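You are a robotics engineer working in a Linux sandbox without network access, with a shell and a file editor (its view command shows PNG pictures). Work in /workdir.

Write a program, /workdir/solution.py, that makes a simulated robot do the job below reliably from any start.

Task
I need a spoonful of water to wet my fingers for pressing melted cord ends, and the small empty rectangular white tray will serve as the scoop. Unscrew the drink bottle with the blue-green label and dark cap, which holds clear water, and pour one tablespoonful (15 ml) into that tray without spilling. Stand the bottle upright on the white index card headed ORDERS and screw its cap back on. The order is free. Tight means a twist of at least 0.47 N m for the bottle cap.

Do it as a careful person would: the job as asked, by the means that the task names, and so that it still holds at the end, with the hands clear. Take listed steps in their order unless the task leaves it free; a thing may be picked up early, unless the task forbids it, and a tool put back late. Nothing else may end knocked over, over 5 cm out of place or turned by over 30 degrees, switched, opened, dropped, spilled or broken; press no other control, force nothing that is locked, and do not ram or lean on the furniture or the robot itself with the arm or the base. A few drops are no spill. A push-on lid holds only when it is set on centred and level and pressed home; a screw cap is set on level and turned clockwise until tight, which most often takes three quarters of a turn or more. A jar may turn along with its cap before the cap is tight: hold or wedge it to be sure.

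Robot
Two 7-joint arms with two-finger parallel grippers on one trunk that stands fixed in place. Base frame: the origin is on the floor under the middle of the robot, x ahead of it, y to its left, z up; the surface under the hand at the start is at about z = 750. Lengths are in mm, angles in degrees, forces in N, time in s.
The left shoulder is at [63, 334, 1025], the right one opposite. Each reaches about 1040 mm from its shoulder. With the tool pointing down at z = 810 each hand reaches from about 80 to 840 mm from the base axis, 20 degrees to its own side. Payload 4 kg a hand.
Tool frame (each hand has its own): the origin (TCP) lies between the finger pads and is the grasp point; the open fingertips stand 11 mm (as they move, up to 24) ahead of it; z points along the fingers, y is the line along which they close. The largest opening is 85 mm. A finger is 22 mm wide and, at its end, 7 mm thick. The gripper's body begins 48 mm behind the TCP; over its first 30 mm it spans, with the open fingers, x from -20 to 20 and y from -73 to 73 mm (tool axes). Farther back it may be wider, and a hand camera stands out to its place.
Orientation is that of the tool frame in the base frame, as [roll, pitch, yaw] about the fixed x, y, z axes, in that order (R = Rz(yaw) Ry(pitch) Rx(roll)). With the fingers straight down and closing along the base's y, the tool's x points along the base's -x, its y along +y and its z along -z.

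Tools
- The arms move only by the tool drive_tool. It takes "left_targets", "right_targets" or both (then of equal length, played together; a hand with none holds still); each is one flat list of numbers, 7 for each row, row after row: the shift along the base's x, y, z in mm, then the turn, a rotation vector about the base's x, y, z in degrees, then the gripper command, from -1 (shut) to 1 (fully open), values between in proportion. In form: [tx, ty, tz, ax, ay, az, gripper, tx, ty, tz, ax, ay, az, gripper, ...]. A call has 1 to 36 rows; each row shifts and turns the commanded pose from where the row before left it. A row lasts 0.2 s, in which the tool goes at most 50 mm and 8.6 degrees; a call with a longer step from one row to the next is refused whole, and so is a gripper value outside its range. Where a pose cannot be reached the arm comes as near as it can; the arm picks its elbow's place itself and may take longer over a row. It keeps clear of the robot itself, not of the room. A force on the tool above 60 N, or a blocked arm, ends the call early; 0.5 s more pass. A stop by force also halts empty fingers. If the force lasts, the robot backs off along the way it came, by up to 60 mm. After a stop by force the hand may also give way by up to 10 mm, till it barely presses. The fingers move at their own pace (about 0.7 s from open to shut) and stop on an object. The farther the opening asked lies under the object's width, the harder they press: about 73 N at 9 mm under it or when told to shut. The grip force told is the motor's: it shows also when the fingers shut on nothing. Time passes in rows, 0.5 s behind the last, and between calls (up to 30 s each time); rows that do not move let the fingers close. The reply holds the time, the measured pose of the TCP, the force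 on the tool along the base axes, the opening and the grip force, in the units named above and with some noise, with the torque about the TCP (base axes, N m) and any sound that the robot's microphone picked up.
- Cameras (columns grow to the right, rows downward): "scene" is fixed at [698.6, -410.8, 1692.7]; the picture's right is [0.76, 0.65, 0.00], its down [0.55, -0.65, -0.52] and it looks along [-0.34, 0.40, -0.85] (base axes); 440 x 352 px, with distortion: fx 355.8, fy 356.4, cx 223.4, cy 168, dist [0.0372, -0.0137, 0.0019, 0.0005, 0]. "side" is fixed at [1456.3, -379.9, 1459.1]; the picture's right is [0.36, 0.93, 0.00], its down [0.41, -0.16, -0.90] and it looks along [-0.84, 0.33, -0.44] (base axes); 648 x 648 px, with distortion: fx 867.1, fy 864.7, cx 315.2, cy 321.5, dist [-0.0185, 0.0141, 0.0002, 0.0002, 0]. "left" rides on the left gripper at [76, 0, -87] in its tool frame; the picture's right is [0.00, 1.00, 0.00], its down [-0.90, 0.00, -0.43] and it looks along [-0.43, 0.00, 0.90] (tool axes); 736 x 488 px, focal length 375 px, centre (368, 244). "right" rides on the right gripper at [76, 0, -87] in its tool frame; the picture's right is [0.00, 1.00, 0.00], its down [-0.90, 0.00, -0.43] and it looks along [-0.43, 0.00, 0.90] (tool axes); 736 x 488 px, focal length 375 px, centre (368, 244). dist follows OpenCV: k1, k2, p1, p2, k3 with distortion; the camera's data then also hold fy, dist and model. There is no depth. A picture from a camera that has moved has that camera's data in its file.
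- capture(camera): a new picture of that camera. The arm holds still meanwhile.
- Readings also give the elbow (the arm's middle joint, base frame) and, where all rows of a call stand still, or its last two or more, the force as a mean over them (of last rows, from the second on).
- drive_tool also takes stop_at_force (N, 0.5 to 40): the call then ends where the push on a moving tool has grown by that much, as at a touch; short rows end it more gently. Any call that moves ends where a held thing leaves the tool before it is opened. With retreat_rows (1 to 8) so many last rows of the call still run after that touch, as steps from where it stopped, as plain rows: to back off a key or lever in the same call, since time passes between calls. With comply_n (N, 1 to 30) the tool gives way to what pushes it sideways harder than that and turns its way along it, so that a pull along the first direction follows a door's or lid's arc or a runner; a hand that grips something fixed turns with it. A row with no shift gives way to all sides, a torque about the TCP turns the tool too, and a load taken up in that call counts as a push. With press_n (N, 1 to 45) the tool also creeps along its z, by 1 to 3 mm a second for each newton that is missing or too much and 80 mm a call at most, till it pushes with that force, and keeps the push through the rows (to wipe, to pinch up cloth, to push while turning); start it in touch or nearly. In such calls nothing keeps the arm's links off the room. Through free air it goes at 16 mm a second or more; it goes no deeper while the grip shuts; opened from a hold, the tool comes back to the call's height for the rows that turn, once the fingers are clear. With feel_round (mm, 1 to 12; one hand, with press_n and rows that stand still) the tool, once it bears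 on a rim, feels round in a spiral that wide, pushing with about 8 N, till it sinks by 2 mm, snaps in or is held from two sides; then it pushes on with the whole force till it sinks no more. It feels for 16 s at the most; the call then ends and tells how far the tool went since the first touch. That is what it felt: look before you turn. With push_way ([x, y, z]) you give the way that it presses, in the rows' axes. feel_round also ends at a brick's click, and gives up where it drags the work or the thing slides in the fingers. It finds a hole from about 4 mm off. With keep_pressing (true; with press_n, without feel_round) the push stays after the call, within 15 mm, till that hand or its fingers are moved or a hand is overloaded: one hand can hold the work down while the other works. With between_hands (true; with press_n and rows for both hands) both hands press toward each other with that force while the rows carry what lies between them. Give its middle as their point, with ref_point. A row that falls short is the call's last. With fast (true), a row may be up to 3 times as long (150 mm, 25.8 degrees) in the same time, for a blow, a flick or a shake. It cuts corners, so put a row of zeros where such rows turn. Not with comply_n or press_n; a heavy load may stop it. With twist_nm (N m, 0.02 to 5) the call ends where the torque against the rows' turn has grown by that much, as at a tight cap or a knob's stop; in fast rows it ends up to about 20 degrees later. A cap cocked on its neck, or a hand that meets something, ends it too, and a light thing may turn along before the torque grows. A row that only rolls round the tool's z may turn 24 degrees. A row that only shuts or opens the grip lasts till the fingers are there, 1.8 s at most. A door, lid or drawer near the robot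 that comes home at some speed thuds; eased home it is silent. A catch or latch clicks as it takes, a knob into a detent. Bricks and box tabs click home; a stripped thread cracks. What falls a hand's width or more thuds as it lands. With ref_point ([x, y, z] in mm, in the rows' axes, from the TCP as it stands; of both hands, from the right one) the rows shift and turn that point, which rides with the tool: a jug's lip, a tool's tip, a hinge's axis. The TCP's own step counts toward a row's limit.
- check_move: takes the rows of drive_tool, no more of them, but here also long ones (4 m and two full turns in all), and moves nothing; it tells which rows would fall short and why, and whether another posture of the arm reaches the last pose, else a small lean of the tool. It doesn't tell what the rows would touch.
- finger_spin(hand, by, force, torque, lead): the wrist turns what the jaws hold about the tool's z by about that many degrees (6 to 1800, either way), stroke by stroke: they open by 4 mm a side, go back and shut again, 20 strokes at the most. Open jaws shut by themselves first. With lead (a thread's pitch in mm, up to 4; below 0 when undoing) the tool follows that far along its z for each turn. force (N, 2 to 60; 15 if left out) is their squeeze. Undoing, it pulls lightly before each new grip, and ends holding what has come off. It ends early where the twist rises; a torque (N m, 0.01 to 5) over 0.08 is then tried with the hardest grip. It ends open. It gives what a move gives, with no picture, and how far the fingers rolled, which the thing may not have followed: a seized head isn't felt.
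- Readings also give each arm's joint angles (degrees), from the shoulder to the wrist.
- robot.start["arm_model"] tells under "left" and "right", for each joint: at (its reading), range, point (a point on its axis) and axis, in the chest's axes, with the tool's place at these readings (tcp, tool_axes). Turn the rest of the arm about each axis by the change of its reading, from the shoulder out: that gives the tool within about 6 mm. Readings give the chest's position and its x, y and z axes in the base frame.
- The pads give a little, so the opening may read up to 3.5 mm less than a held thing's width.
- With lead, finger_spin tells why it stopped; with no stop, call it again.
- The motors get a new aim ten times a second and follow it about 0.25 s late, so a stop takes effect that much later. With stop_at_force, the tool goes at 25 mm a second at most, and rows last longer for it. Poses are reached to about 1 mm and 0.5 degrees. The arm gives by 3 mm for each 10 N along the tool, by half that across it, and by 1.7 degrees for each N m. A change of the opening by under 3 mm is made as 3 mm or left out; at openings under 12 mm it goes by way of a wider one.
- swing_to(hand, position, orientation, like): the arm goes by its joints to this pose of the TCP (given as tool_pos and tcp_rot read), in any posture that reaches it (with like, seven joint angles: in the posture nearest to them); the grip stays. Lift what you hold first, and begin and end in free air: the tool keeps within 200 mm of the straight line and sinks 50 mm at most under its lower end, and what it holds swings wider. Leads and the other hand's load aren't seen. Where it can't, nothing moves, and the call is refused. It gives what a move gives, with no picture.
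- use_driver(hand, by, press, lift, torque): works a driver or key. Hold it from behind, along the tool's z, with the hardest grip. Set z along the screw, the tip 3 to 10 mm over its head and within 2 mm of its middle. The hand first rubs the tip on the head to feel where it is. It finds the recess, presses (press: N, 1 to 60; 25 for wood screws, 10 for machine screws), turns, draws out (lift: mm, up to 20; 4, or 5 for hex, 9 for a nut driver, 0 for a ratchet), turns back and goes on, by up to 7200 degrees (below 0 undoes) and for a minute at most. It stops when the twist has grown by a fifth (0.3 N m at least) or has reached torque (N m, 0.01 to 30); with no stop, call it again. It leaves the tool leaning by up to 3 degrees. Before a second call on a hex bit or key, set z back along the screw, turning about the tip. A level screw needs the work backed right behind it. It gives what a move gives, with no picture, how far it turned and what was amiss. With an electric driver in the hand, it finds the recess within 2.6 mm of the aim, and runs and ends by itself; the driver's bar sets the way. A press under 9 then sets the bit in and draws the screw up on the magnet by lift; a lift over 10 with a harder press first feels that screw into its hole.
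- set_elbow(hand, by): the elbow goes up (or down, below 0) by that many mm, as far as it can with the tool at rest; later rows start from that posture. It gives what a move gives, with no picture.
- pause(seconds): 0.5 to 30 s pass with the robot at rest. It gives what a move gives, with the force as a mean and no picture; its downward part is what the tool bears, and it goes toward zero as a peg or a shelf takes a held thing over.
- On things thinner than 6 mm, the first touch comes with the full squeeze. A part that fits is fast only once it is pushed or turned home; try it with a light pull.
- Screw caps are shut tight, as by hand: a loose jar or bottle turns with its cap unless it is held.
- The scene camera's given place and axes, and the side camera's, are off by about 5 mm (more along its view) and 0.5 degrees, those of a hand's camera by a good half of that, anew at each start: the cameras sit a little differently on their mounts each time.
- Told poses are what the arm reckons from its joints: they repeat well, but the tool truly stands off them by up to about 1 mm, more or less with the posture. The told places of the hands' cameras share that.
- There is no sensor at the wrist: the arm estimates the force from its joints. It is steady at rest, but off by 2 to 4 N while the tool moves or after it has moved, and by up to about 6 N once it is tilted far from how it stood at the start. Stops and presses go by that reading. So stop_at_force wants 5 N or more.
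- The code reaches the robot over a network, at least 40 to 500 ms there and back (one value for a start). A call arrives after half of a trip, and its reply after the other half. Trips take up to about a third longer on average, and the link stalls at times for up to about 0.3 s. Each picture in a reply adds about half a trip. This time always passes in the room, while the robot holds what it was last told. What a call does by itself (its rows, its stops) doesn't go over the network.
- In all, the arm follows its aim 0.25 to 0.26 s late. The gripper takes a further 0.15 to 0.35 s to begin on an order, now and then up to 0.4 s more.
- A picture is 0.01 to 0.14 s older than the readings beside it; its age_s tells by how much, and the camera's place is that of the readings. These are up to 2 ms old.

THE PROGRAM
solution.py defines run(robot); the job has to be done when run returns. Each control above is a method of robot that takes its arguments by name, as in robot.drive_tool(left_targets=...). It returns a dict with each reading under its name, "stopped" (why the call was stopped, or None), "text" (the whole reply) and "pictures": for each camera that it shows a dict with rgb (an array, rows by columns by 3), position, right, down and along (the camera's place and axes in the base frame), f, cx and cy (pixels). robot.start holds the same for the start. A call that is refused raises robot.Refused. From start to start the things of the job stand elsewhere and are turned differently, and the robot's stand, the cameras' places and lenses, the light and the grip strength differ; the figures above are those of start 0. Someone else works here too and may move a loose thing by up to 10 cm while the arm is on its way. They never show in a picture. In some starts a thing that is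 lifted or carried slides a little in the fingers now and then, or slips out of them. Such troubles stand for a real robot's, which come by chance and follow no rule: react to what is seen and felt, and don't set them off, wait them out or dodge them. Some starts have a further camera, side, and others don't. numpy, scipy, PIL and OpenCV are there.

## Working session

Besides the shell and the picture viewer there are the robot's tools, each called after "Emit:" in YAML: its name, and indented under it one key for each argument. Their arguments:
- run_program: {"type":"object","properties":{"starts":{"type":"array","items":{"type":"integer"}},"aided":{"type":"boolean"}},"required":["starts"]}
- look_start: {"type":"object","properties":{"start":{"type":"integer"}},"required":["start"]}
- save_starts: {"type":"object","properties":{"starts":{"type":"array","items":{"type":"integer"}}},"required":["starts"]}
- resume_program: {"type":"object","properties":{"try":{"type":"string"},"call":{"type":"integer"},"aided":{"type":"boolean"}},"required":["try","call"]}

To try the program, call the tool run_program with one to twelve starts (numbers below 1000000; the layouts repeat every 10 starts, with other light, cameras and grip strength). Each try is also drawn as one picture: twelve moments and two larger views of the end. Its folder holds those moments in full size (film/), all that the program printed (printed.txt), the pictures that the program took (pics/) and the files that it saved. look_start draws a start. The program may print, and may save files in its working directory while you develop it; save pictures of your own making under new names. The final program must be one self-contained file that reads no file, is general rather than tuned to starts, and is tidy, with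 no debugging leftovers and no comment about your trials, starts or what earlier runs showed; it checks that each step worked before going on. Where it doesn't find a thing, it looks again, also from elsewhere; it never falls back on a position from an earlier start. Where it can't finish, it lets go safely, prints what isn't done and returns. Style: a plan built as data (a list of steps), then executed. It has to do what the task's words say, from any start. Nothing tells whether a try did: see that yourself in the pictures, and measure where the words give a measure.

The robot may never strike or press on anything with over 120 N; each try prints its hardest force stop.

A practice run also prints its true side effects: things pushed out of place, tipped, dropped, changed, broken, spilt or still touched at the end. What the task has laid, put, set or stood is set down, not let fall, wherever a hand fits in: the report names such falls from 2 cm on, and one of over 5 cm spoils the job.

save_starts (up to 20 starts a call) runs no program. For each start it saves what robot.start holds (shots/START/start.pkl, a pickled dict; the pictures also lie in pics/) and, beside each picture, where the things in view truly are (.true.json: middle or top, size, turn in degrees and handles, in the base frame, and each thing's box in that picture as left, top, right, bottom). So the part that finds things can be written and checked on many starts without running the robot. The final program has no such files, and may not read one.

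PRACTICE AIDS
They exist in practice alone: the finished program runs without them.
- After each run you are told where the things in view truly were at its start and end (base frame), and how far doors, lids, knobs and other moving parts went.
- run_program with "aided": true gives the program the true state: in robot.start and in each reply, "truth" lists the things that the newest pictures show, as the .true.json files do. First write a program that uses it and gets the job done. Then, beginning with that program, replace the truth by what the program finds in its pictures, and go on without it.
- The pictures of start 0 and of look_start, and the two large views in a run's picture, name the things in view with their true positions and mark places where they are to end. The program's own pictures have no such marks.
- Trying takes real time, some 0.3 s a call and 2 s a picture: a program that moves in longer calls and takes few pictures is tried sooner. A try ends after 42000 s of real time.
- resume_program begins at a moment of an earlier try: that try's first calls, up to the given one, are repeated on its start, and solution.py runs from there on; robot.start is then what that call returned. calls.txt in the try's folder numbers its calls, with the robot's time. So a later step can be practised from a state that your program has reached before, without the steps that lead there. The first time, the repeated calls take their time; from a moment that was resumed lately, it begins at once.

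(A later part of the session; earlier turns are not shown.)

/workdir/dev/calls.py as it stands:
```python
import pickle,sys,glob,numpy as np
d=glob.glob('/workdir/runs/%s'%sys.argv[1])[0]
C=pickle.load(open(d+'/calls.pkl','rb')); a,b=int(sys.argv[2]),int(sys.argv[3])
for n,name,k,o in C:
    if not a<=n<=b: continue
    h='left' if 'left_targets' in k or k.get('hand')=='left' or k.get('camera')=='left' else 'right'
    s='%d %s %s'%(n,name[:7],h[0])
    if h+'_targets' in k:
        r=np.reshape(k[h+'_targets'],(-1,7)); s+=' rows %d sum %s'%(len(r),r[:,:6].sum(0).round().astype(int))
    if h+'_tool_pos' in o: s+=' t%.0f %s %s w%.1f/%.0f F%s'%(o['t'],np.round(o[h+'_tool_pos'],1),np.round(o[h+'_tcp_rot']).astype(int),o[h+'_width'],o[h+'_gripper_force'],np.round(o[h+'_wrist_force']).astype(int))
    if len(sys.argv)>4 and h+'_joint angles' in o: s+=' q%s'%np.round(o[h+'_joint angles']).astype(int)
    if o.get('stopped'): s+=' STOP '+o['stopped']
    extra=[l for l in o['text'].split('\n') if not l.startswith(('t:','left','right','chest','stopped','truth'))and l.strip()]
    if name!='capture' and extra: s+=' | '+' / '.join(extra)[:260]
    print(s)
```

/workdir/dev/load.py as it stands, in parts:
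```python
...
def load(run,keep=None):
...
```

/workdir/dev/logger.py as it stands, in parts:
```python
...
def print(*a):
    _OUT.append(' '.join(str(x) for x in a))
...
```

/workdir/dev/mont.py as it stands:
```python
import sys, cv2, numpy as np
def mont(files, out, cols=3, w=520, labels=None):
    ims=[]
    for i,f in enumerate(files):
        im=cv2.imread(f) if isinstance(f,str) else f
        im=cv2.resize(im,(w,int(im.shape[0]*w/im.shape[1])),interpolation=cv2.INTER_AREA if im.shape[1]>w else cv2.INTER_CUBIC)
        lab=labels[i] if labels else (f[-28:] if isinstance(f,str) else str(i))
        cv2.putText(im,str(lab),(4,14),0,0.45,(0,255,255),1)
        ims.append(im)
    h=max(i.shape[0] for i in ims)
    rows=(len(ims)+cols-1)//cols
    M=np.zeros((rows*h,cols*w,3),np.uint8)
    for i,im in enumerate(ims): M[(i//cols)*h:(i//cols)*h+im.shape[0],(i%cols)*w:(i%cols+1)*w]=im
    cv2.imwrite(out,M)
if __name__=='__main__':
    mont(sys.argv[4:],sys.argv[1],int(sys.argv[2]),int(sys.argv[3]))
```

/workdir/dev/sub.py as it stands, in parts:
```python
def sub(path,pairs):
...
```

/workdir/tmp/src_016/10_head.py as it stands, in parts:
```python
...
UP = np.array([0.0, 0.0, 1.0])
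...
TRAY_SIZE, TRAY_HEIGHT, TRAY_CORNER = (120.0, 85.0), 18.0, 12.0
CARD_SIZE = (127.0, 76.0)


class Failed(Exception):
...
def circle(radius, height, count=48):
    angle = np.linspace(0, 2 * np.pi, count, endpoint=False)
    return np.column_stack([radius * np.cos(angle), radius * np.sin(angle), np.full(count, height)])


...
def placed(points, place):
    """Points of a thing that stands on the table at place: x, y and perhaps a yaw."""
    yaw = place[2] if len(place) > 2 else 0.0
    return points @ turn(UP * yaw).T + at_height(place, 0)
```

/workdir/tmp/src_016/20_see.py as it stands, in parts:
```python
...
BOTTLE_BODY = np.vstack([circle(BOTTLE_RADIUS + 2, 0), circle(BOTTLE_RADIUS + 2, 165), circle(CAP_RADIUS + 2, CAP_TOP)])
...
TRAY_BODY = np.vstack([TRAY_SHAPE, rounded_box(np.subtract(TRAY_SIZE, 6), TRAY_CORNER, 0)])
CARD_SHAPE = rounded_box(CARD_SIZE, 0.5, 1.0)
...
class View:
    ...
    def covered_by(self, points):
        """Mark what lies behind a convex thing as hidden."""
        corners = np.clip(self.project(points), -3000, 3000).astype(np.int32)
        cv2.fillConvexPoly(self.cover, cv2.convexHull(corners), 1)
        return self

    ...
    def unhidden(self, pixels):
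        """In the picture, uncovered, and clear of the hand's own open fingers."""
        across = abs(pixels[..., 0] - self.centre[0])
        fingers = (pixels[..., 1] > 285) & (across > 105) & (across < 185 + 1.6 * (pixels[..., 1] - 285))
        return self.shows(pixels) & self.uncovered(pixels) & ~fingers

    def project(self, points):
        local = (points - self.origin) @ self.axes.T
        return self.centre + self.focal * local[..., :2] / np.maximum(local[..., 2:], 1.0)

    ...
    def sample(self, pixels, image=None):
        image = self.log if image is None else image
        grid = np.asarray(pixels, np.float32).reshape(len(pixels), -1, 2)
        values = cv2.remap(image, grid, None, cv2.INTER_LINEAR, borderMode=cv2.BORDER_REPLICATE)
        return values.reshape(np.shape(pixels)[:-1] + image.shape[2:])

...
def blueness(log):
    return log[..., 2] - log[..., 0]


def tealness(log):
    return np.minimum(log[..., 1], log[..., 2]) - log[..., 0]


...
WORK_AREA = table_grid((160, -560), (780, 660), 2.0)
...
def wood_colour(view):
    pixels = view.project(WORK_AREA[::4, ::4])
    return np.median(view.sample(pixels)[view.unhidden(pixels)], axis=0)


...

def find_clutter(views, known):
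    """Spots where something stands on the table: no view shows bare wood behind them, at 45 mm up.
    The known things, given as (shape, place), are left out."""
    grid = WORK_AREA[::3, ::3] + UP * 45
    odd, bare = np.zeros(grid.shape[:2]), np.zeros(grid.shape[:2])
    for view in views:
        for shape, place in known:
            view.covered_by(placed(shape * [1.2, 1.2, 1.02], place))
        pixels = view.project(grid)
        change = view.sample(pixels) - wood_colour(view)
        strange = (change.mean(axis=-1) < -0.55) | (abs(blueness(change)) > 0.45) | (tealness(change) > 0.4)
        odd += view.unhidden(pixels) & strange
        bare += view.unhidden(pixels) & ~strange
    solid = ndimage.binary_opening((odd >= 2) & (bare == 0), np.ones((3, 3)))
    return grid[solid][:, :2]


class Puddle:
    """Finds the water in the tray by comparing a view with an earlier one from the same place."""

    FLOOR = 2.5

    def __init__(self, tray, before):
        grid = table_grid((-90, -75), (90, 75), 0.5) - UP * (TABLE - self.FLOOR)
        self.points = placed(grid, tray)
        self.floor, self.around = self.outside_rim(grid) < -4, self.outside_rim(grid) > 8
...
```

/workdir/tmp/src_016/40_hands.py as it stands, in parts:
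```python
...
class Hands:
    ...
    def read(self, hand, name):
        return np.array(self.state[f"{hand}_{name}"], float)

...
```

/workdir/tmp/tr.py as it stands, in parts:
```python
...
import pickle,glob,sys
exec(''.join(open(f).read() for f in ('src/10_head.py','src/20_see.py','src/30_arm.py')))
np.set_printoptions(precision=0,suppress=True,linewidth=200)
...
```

```bash
cd /workdir; cat > tmp/moved.py <<'E'
import pickle,glob,numpy as np,sys
for d in sorted(sum((glob.glob('/workdir/runs/'+g) for g in sys.argv[1:]),[])):
    try: C=pickle.load(open(d+'/calls.pkl','rb'))
    except Exception: continue
    K=[]; out=[]
    for n,name,k,o in C:
        for t in o.get('truth',[]):
            if 'centre' not in t or t['name'] in('sports drink bottle','bottle cap') or t['centre'][0]>800: continue
            c=np.array(t['centre']); m=[e for e in K if e[0]==t['name'] and np.linalg.norm(e[1]-c)<100]
            if not m: K.append([t['name'],c,n]); continue
            e=min(m,key=lambda e:np.linalg.norm(e[1]-c))
            if np.linalg.norm(e[1]-c)>1.8 and 'shaker' not in t['name'] and 'dial' not in t['name']: out.append('%s n%d-%d %s'%(t['name'],e[2],n,(c-e[1]).round().astype(int))); e[1]=c
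            e[2]=n
    if out: print(d[-12:],'; '.join(out[:6]))
E
python3 tmp/moved.py '015_*' '017_*' '018_*'
```

```text
017_start102 index card n146-147 [-2 -3  3]; index card n155-156 [ 0  0 -3]
017_start105 paracord n66-67 [0 2 0]; paracord n69-70 [1 3 0]; paracord n69-70 [0 4 0]; paracord n72-73 [0 2 0]
018_start110 bead tray n68-69 [-2  5  0]; index card n249-250 [0 0 2]; index card n260-261 [ 0  0 -2]
018_start111 index card n285-286 [0 0 3]; index card n296-297 [ 0  0 -3]
018_start113 index card n178-179 [0 0 3]; index card n188-189 [ 0  0 -3]
018_start115 paracord n68-69 [0 2 1]; paracord n69-70 [-1 12  0]; paracord n69-70 [-1 12  0]; paracord n168-169 [ 1 -6 -1]; paracord n168-169 [-1 -4  0]; paracord n171-172 [-14  42  -6]
```

```bash
cd /workdir; python3 dev/calls.py 018_start110 58 71 | cut -c1-200; python3 dev/calls.py 017_start105 58 74 | cut -c1-200;  python3 dev/calls.py 017_start102 140 158 | cut -c1-200; cat > tmp/x.py <<'E'
exec(open('dev/load.py').read())
ims=[];labs=[]
for r,ns in (('018_start110',(68,69,70)),('017_start105',(64,66,67,69,70,72,73))):
    for p in load(r):
        if p['n'] in ns: ims.append(p['rgb'][...,::-1].copy()); labs.append('%s %d'%(r,p['n']))
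mont(ims,'tmp/x.png',3,520,labs)
E
python3 tmp/x.py
```

```text
58 drive_t r rows 8 sum [  1   0 -38   0   0   0] t124 [525.3 -92.4 960.5] [180   0  27] w62.4/0 F[0 1 0]
59 drive_t r rows 3 sum [0 0 0 0 0 0] t126 [525.3 -92.5 960.9] [-180    0   27] w62.4/0 F[0 0 0]
60 drive_t r rows 3 sum [0 0 0 0 0 0] t127 [525.4 -92.5 960.9] [-180    0   27] w62.4/0 F[0 0 0]
61 drive_t r rows 3 sum [0 0 0 0 0 0] t128 [525.2 -92.5 960.9] [-180    0   27] w62.4/0 F[0 1 0]
62 finger_ r t156 [523.4 -92.1 970.8] [ 180    0 -133] w40.8/64 F[-1  1 -1] STOP it has come off its thread and is still held | fingers rolled: -380.0 / strokes: 3
63 drive_t r rows 7 sum [ 0  0 25  0  0  0] t158 [523.5 -91.6 996. ] [ 180    0 -133] w40.8/64 F[ 1  3 -2]
64 drive_t r rows 5 sum [ 0  0 54  0  0  0] t160 [ 523.3  -91.7 1049.5] [ 180    0 -133] w40.8/64 F[-1  2 -2]
65 swing_t r t169 [ 539.7 -315.  1049.8] [-180    0    2] w40.8/64 F[ 0  1 -1]
66 drive_t r rows 2 sum [0 0 0 0 0 0] t170 [ 539.7 -314.9 1049.8] [-180    0    2] w40.8/64 F[ 0  2 -1]
67 drive_t r rows 15 sum [   0    0 -260    0    0    0] t174 [ 540.3 -314.8  790.5] [180   0   2] w40.8/64 F[ 0  1 -1]
68 drive_t r rows 19 sum [  0   0 -27   0   0   0] t178 [ 540.5 -315.   771.7] [180   0   2] w40.8/64 F[0 2 0] STOP stopped in row 17 (right hand): the force on the tool changed by as much as was aske
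69 drive_t r rows 4 sum [0 0 0 0 0 0] t180 [ 540.5 -315.   771.7] [180   0   2] w62.4/0 F[0 2 0]
70 drive_t r rows 17 sum [  0   0 278   0   0   0] t184 [ 539.8 -315.2 1049.6] [180   0   2] w62.4/0 F[ 0  2 -1]
71 drive_t r rows 6 sum [-111   -3    3    1  -20    0] t186 [ 429.3 -317.9 1052.3] [180 -20   2] w62.4/0 F[ 0  3 -1]
58 drive_t r rows 25 sum [-88 -82 -23   0   0 116] t181 [ 378.2 -387.2 1049.8] [180   0 120] w62.1/0 F[1 0 0]
59 drive_t r rows 9 sum [   0    0 -162    0    0    0] t184 [ 378.2 -387.5  888. ] [180   0 120] w62.1/0 F[-2  0  1]
60 capture r
61 check_m l rows 13 sum [  69 -135   -8   36  -89   15] | every row is in reach
62 capture l
63 drive_t l rows 6 sum [ 0  0 30  0  0  0] t187 [ 512.6 -101.   861.5] [179 -82 -89] w66.0/35 F[ 0  1 -6]
64 drive_t l rows 36 sum [  72 -134  -36   32  -79   16] t195 [ 584.3 -235.3  824.5] [ -99   -4 -142] w66.0/34 F[ 0  2 -4]
65 capture l
66 capture r
67 drive_t l rows 17 sum [0 0 0 0 0 0] t200 [ 584.1 -234.9  824.6] [ -99   -4 -142] w66.0/35 F[ 1  2 -6]
68 capture l
69 capture r
70 drive_t l rows 17 sum [0 0 0 0 0 0] t205 [ 583.9 -234.7  824.4] [ -99   -4 -142] w66.0/35 F[ 1  2 -5]
71 capture l
72 capture r
73 drive_t l rows 17 sum [0 0 0 0 0 0] t210 [ 584.2 -234.6  824.2] [ -99   -4 -142] w66.0/35 F[ 1  2 -5]
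74 capture l
140 drive_t l rows 3 sum [1 0 0 0 0 0] t400 [505.8  52.  960.6] [180   0 -32] w62.4/0 F[ 0  1 -1]
141 drive_t l rows 3 sum [0 1 0 0 0 0] t402 [506.1  53.4 961.1] [180   0 -32] w62.4/0 F[ 1  1 -1]
142 drive_t l rows 4 sum [0 0 0 0 0 0] t404 [506.2  53.1 962.1] [180   0 -32] w40.8/32 F[0 1 2]
143 drive_t l rows 3 sum [-1  0 11  0  0  0] t406 [505.2  52.7 972.3] [180   0 -32] w40.8/32 F[ 1  1 -4]
144 drive_t l rows 31 sum [-88 240   0   0   0  26] t413 [417.  292.7 972.3] [180   0  -6] w40.8/32 F[ 0  0 -3]
145 drive_t l rows 18 sum [  0   0 -26   0   0   0] t415 [417.1 293.  964.3] [180   0  -6] w40.8/32 F[ 0  0 -2] STOP stopped in row 9 (left hand): the force on the tool changed by as much as was asked
146 drive_t l rows 4 sum [0 0 0 0 0 0] t418 [417.2 292.9 964.6] [180   0  -6] w61.6/0 F[0 1 0]
147 drive_t l rows 7 sum [ 0  0 86  0  0  0] t420 [ 416.8  292.7 1049.9] [180   0  -6] w61.6/0 F[ 0  2 -2]
148 drive_t l rows 2 sum [-3  0 23  0  0  0] t421 [ 413.8  292.9 1073.2] [180   0  -6] w61.6/0 F[ 1  1 -1]
149 capture l
150 drive_t l rows 3 sum [-36   4   0   0   0   0] t424 [ 376.7  296.9 1072.7] [180   0  -6] w61.6/0 F[ 2  1 -1]
151 capture l
152 drive_t l rows 7 sum [ 33 -66 -74   0   0 -10] t427 [409.4 230.8 998.9] [180   0 -16] w61.6/0 F[0 2 0]
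153 capture l
154 drive_t l rows 8 sum [  1   0 -38   0   0   0] t431 [410.4 229.9 960.9] [180   0 -16] w61.6/0 F[1 1 0]
155 drive_t l rows 4 sum [0 0 0 0 0 0] t433 [410.6 229.9 961.3] [180   0 -16] w41.2/33 F[1 1 0]
156 drive_t l rows 3 sum [ 0  0 12  0  0  0] t435 [410.7 229.8 973.2] [180   0 -16] w41.2/32 F[ 0  1 -4]
157 drive_t l rows 8 sum [ 4 59  0  0  0  9] t437 [414.6 289.7 973. ] [180   0  -6] w41.2/32 F[ 0  0 -2]
158 drive_t l rows 18 sum [  0   0 -26   0   0   0] t440 [415.  289.6 963.4] [180   0  -6] w41.2/32 F[ 1  2 -1] STOP stopped in row 10 (left hand): the force on the tool changed by as much as was aske
```

View /workdir/tmp/x.png

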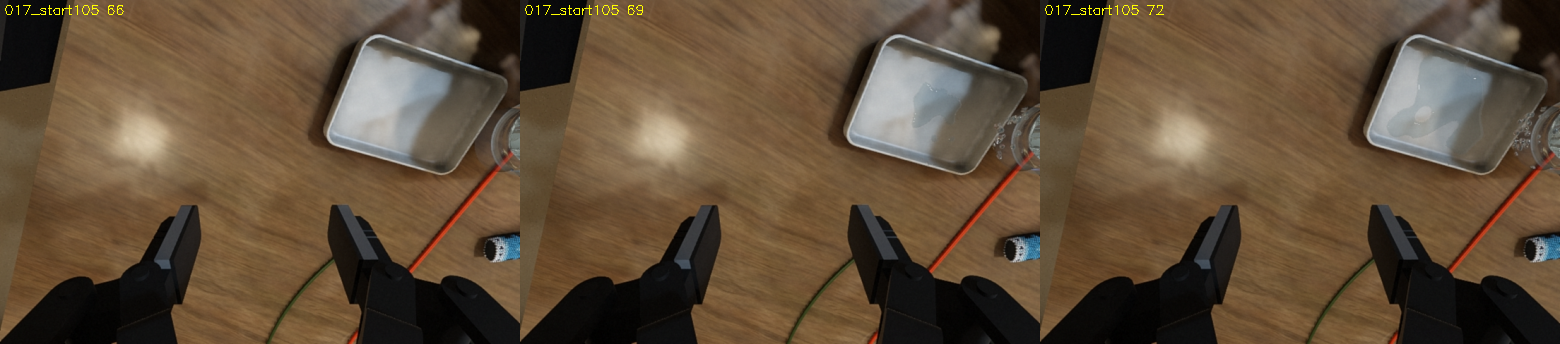

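```bash
cd /workdir; cat > tmp/x.py <<'E'
import pickle,sys
for r,a,b in (('017_start102',141,162),):
  for n,name,k,o in pickle.load(open('runs/%s/calls.pkl'%r,'rb')):
    if a<=n<=b:
        print(n,name,o.get('t'),o.get('left_width'),o.get('left_wrist_force'),[(t['name'][:6],t['centre'],t.get('tilt'),t.get('turn',t.get('yaw'))) for t in o.get('truth',[]) if t['name'] in('sports drink bottle','index card')],[l for l in o['text'].split('\n') if 'sound' in l or 'heard' in l or 'thud' in l])
E
python3 tmp/x.py; ls runs/017_start102/film
```

```text
141 drive_tool 401.6 62.4 [1.0, 0.7, -0.6] [('sports', [504.0, 54.0, 852.0], 0, 74.0), ('index ', [416.0, 293.0, 751.0], 0, -145.0)] []
142 drive_tool 403.9 40.8 [0.3, 0.6, 1.9] [('sports', [504.0, 55.0, 852.0], 0, 74.0), ('index ', [416.0, 293.0, 751.0], 0, -145.0)] []
143 drive_tool 405.5 40.8 [0.7, 0.7, -3.6] [('sports', [503.0, 55.0, 862.0], 0, 73.0), ('index ', [416.0, 293.0, 751.0], 0, -145.0)] []
144 drive_tool 412.7 40.8 [0.3, -0.1, -2.8] [('sports', [414.0, 293.0, 862.0], 0, 99.0), ('index ', [416.0, 293.0, 751.0], 0, -145.0)] []
145 drive_tool 415.4 40.8 [-0.1, 0.4, -1.8] [('sports', [414.0, 293.0, 854.0], 0, 99.0), ('index ', [416.0, 293.0, 751.0], 0, -145.0)] []
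146 drive_tool 417.6 61.6 [0.2, 0.9, -0.2] [('sports', [412.0, 271.0, 857.0], 8, 100.0), ('index ', [416.0, 293.0, 751.0], 0, -145.0)] []
147 drive_tool 420.0 61.6 [-0.3, 1.5, -2.2] [('sports', [405.0, 237.0, 854.0], 5, 112.0), ('index ', [414.0, 290.0, 754.0], 5, -145.0)] []
148 drive_tool 421.4 61.6 [0.7, 1.2, -1.2] [('sports', [405.0, 237.0, 854.0], 5, 112.0), ('index ', [414.0, 290.0, 754.0], 5, -145.0)] []
149 capture None None None [('sports', [405.0, 237.0, 854.0], 5, 112.0), ('index ', [414.0, 290.0, 754.0], 5, -145.0)] []
150 drive_tool 424.0 61.6 [2.3, 0.8, -0.9] [('sports', [405.0, 237.0, 854.0], 5, 112.0), ('index ', [414.0, 290.0, 754.0], 5, -145.0)] []
151 capture None None None [('sports', [405.0, 237.0, 854.0], 5, 112.0), ('index ', [414.0, 290.0, 754.0], 5, -145.0)] []
152 drive_tool 427.1 61.6 [-0.4, 2.1, 0.3] [('sports', [405.0, 237.0, 854.0], 5, 112.0), ('index ', [414.0, 290.0, 754.0], 5, -145.0)] []
153 capture None None None [('sports', [405.0, 237.0, 854.0], 5, 112.0), ('index ', [414.0, 290.0, 754.0], 5, -145.0)] []
154 drive_tool 430.6 61.6 [1.0, 1.1, -0.4] [('sports', [405.0, 237.0, 854.0], 5, 112.0), ('index ', [414.0, 290.0, 754.0], 5, -145.0)] []
155 drive_tool 433.0 41.2 [1.1, 1.0, -0.3] [('sports', [405.0, 237.0, 854.0], 5, 112.0), ('index ', [414.0, 290.0, 754.0], 5, -145.0)] []
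156 drive_tool 434.6 41.2 [0.5, 1.1, -4.5] [('sports', [405.0, 237.0, 866.0], 5, 112.0), ('index ', [414.0, 290.0, 751.0], 0, -145.0)] []
157 drive_tool 437.1 41.2 [0.0, 0.3, -1.5] [('sports', [408.0, 296.0, 866.0], 4, 121.0), ('index ', [414.0, 290.0, 751.0], 0, -145.0)] []
158 drive_tool 440.1 41.2 [0.8, 1.6, -1.2] [('sports', [409.0, 296.0, 856.0], 4, 121.0), ('index ', [414.0, 290.0, 751.0], 0, -145.0)] []
159 drive_tool 442.3 62.0 [0.6, 1.4, 1.1] [('sports', [405.0, 302.0, 854.0], 0, 120.0), ('index ', [414.0, 290.0, 751.0], 0, -145.0)] []
160 drive_tool 444.7 62.0 [1.0, 1.6, -0.9] [('sports', [405.0, 302.0, 854.0], 0, 120.0), ('index ', [414.0, 290.0, 751.0], 0, -145.0)] []
161 drive_tool 446.0 62.0 [0.6, 2.2, -1.8] [('sports', [405.0, 302.0, 854.0], 0, 120.0), ('index ', [414.0, 290.0, 751.0], 0, -145.0)] []
162 capture None None None [('sports', [405.0, 302.0, 854.0], 0, 120.0), ('index ', [414.0, 290.0, 751.0], 0, -145.0)] []
00_0s.png
01_27s.png
02_52s.png
03_91s.png
04_110s.png
05_159s.png
06_189s.png
07_224s.png
08_267s.png
09_359s.png
10_427s.png
11_482s.png
```

```bash
cd /workdir; cp -r src tmp/src_018; python3 - <<'E'
import sys; sys.path.insert(0,'dev')
from sub import sub
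sub('src/20_see.py',[
(("def find_clutter(views, known):","class Puddle:"),'''def strange_counts(views, grid):
    """For each point, how many views show something else than bare wood there, and how many show wood."""
    odd, bare = np.zeros(grid.shape[:2]), np.zeros(grid.shape[:2])
    for view in views:
        pixels = view.project(grid)
        change = view.sample(pixels) - wood_colour(view)
        strange = (change.mean(axis=-1) < -0.55) | (abs(blueness(change)) > 0.45) | (tealness(change) > 0.4)
        odd += view.unhidden(pixels) & strange
        bare += view.unhidden(pixels) & ~strange
    return odd, bare


def find_clutter(views, known):
    """Posts (x, y, height) where other things are: tall ones where no view shows bare wood 45 mm up,
    low ones such as cords where most views show none on the table. known things are (shape, place)."""
    for view in views:
        for shape, place in known:
            view.covered_by(placed(shape * [1.2, 1.2, 1.02], place))
    coarse = WORK_AREA[::3, ::3]
    odd, bare = strange_counts(views, coarse + UP * 45)
    tall = ndimage.binary_opening((odd >= 2) & (bare == 0), np.ones((3, 3)))
    odd, bare = strange_counts(views, WORK_AREA + UP * 3)
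    patches = ndimage.label((odd >= 2) & (odd > bare), np.ones((3, 3)))[0]
    low = ndimage.maximum_filter((patches > 0) & (np.bincount(patches.ravel())[patches] > 12), 3)[::3, ::3]
    heights = np.maximum(TALL * tall, LOW * low)
    return np.column_stack([coarse[heights > 0][:, :2], heights[heights > 0]])


'''),
])
sub('src/10_head.py',[("CARD_SIZE = (127.0, 76.0)\n","CARD_SIZE = (127.0, 76.0)\nTALL, LOW = 95.0, 15.0\n")])
E
sed -n 1,30p dev/sub.py; grep -n "class Puddle" -B6 src/20_see.py | head -20
cat > tmp/lit.py <<'E'
import sys
exec(open('dev/load.py').read())
ims=[];labs=[]
for run in sys.argv[1:]:
    L=load(run,keep=lambda p:p['tag'] in('start','survey')); V=[p['v'] for p in L[:8]]
    T={}
    for p in L: T.update(p['T'])
    pl=lambda n:np.array([*T[n]['centre'][:2],T[n].get('turn',0)])
    c=find_clutter(V,[(BOTTLE_BODY,pl('sports drink bottle')[:2]),(TRAY_BODY,pl('bead tray')),(CARD_SHAPE,pl('index card'))])
    G=WORK_AREA; A=np.array([np.where(v.unhidden(v.project(G))[...,None],v.sample(v.project(G),v.rgb),np.nan) for v in V])
    im=np.nan_to_num(np.nanmedian(A,axis=0))[...,::-1].astype(np.uint8).copy()
    for x,y,h in c: cv2.circle(im,(int((y+560)/2),int((x-160)/2)),1,(255,0,255) if h>50 else (0,255,255),-1)
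    ims.append(im); labs.append('%s %d'%(run,len(c)))
mont(ims,'tmp/x.png',3,610,labs)
E
python3 tmp/lit.py 017_start10{0,1,2,3,4,5,6,7,8,9} 018_start115 018_start113 2>&1 | grep -v -i warn
```

```text
def sub(path,pairs):
    s=open(path).read()
    for a,b in pairs:
        if isinstance(a,tuple):
            i=s.index(a[0]); j=s.index(a[1],i) if a[1] else len(s); s=s[:i]+b+s[j:]
        else:
            assert a in s,a; s=s.replace(a,b)
    open(path,'w').write(s)
467-    patches = ndimage.label((odd >= 2) & (odd > bare), np.ones((3, 3)))[0]
468-    low = ndimage.maximum_filter((patches > 0) & (np.bincount(patches.ravel())[patches] > 12), 3)[::3, ::3]
469-    heights = np.maximum(TALL * tall, LOW * low)
470-    return np.column_stack([coarse[heights > 0][:, :2], heights[heights > 0]])
471-
472-
473:class Puddle:
  im=np.nan_to_num(np.nanmedian(A,axis=0))[...,::-1].astype(np.uint8).copy()
```

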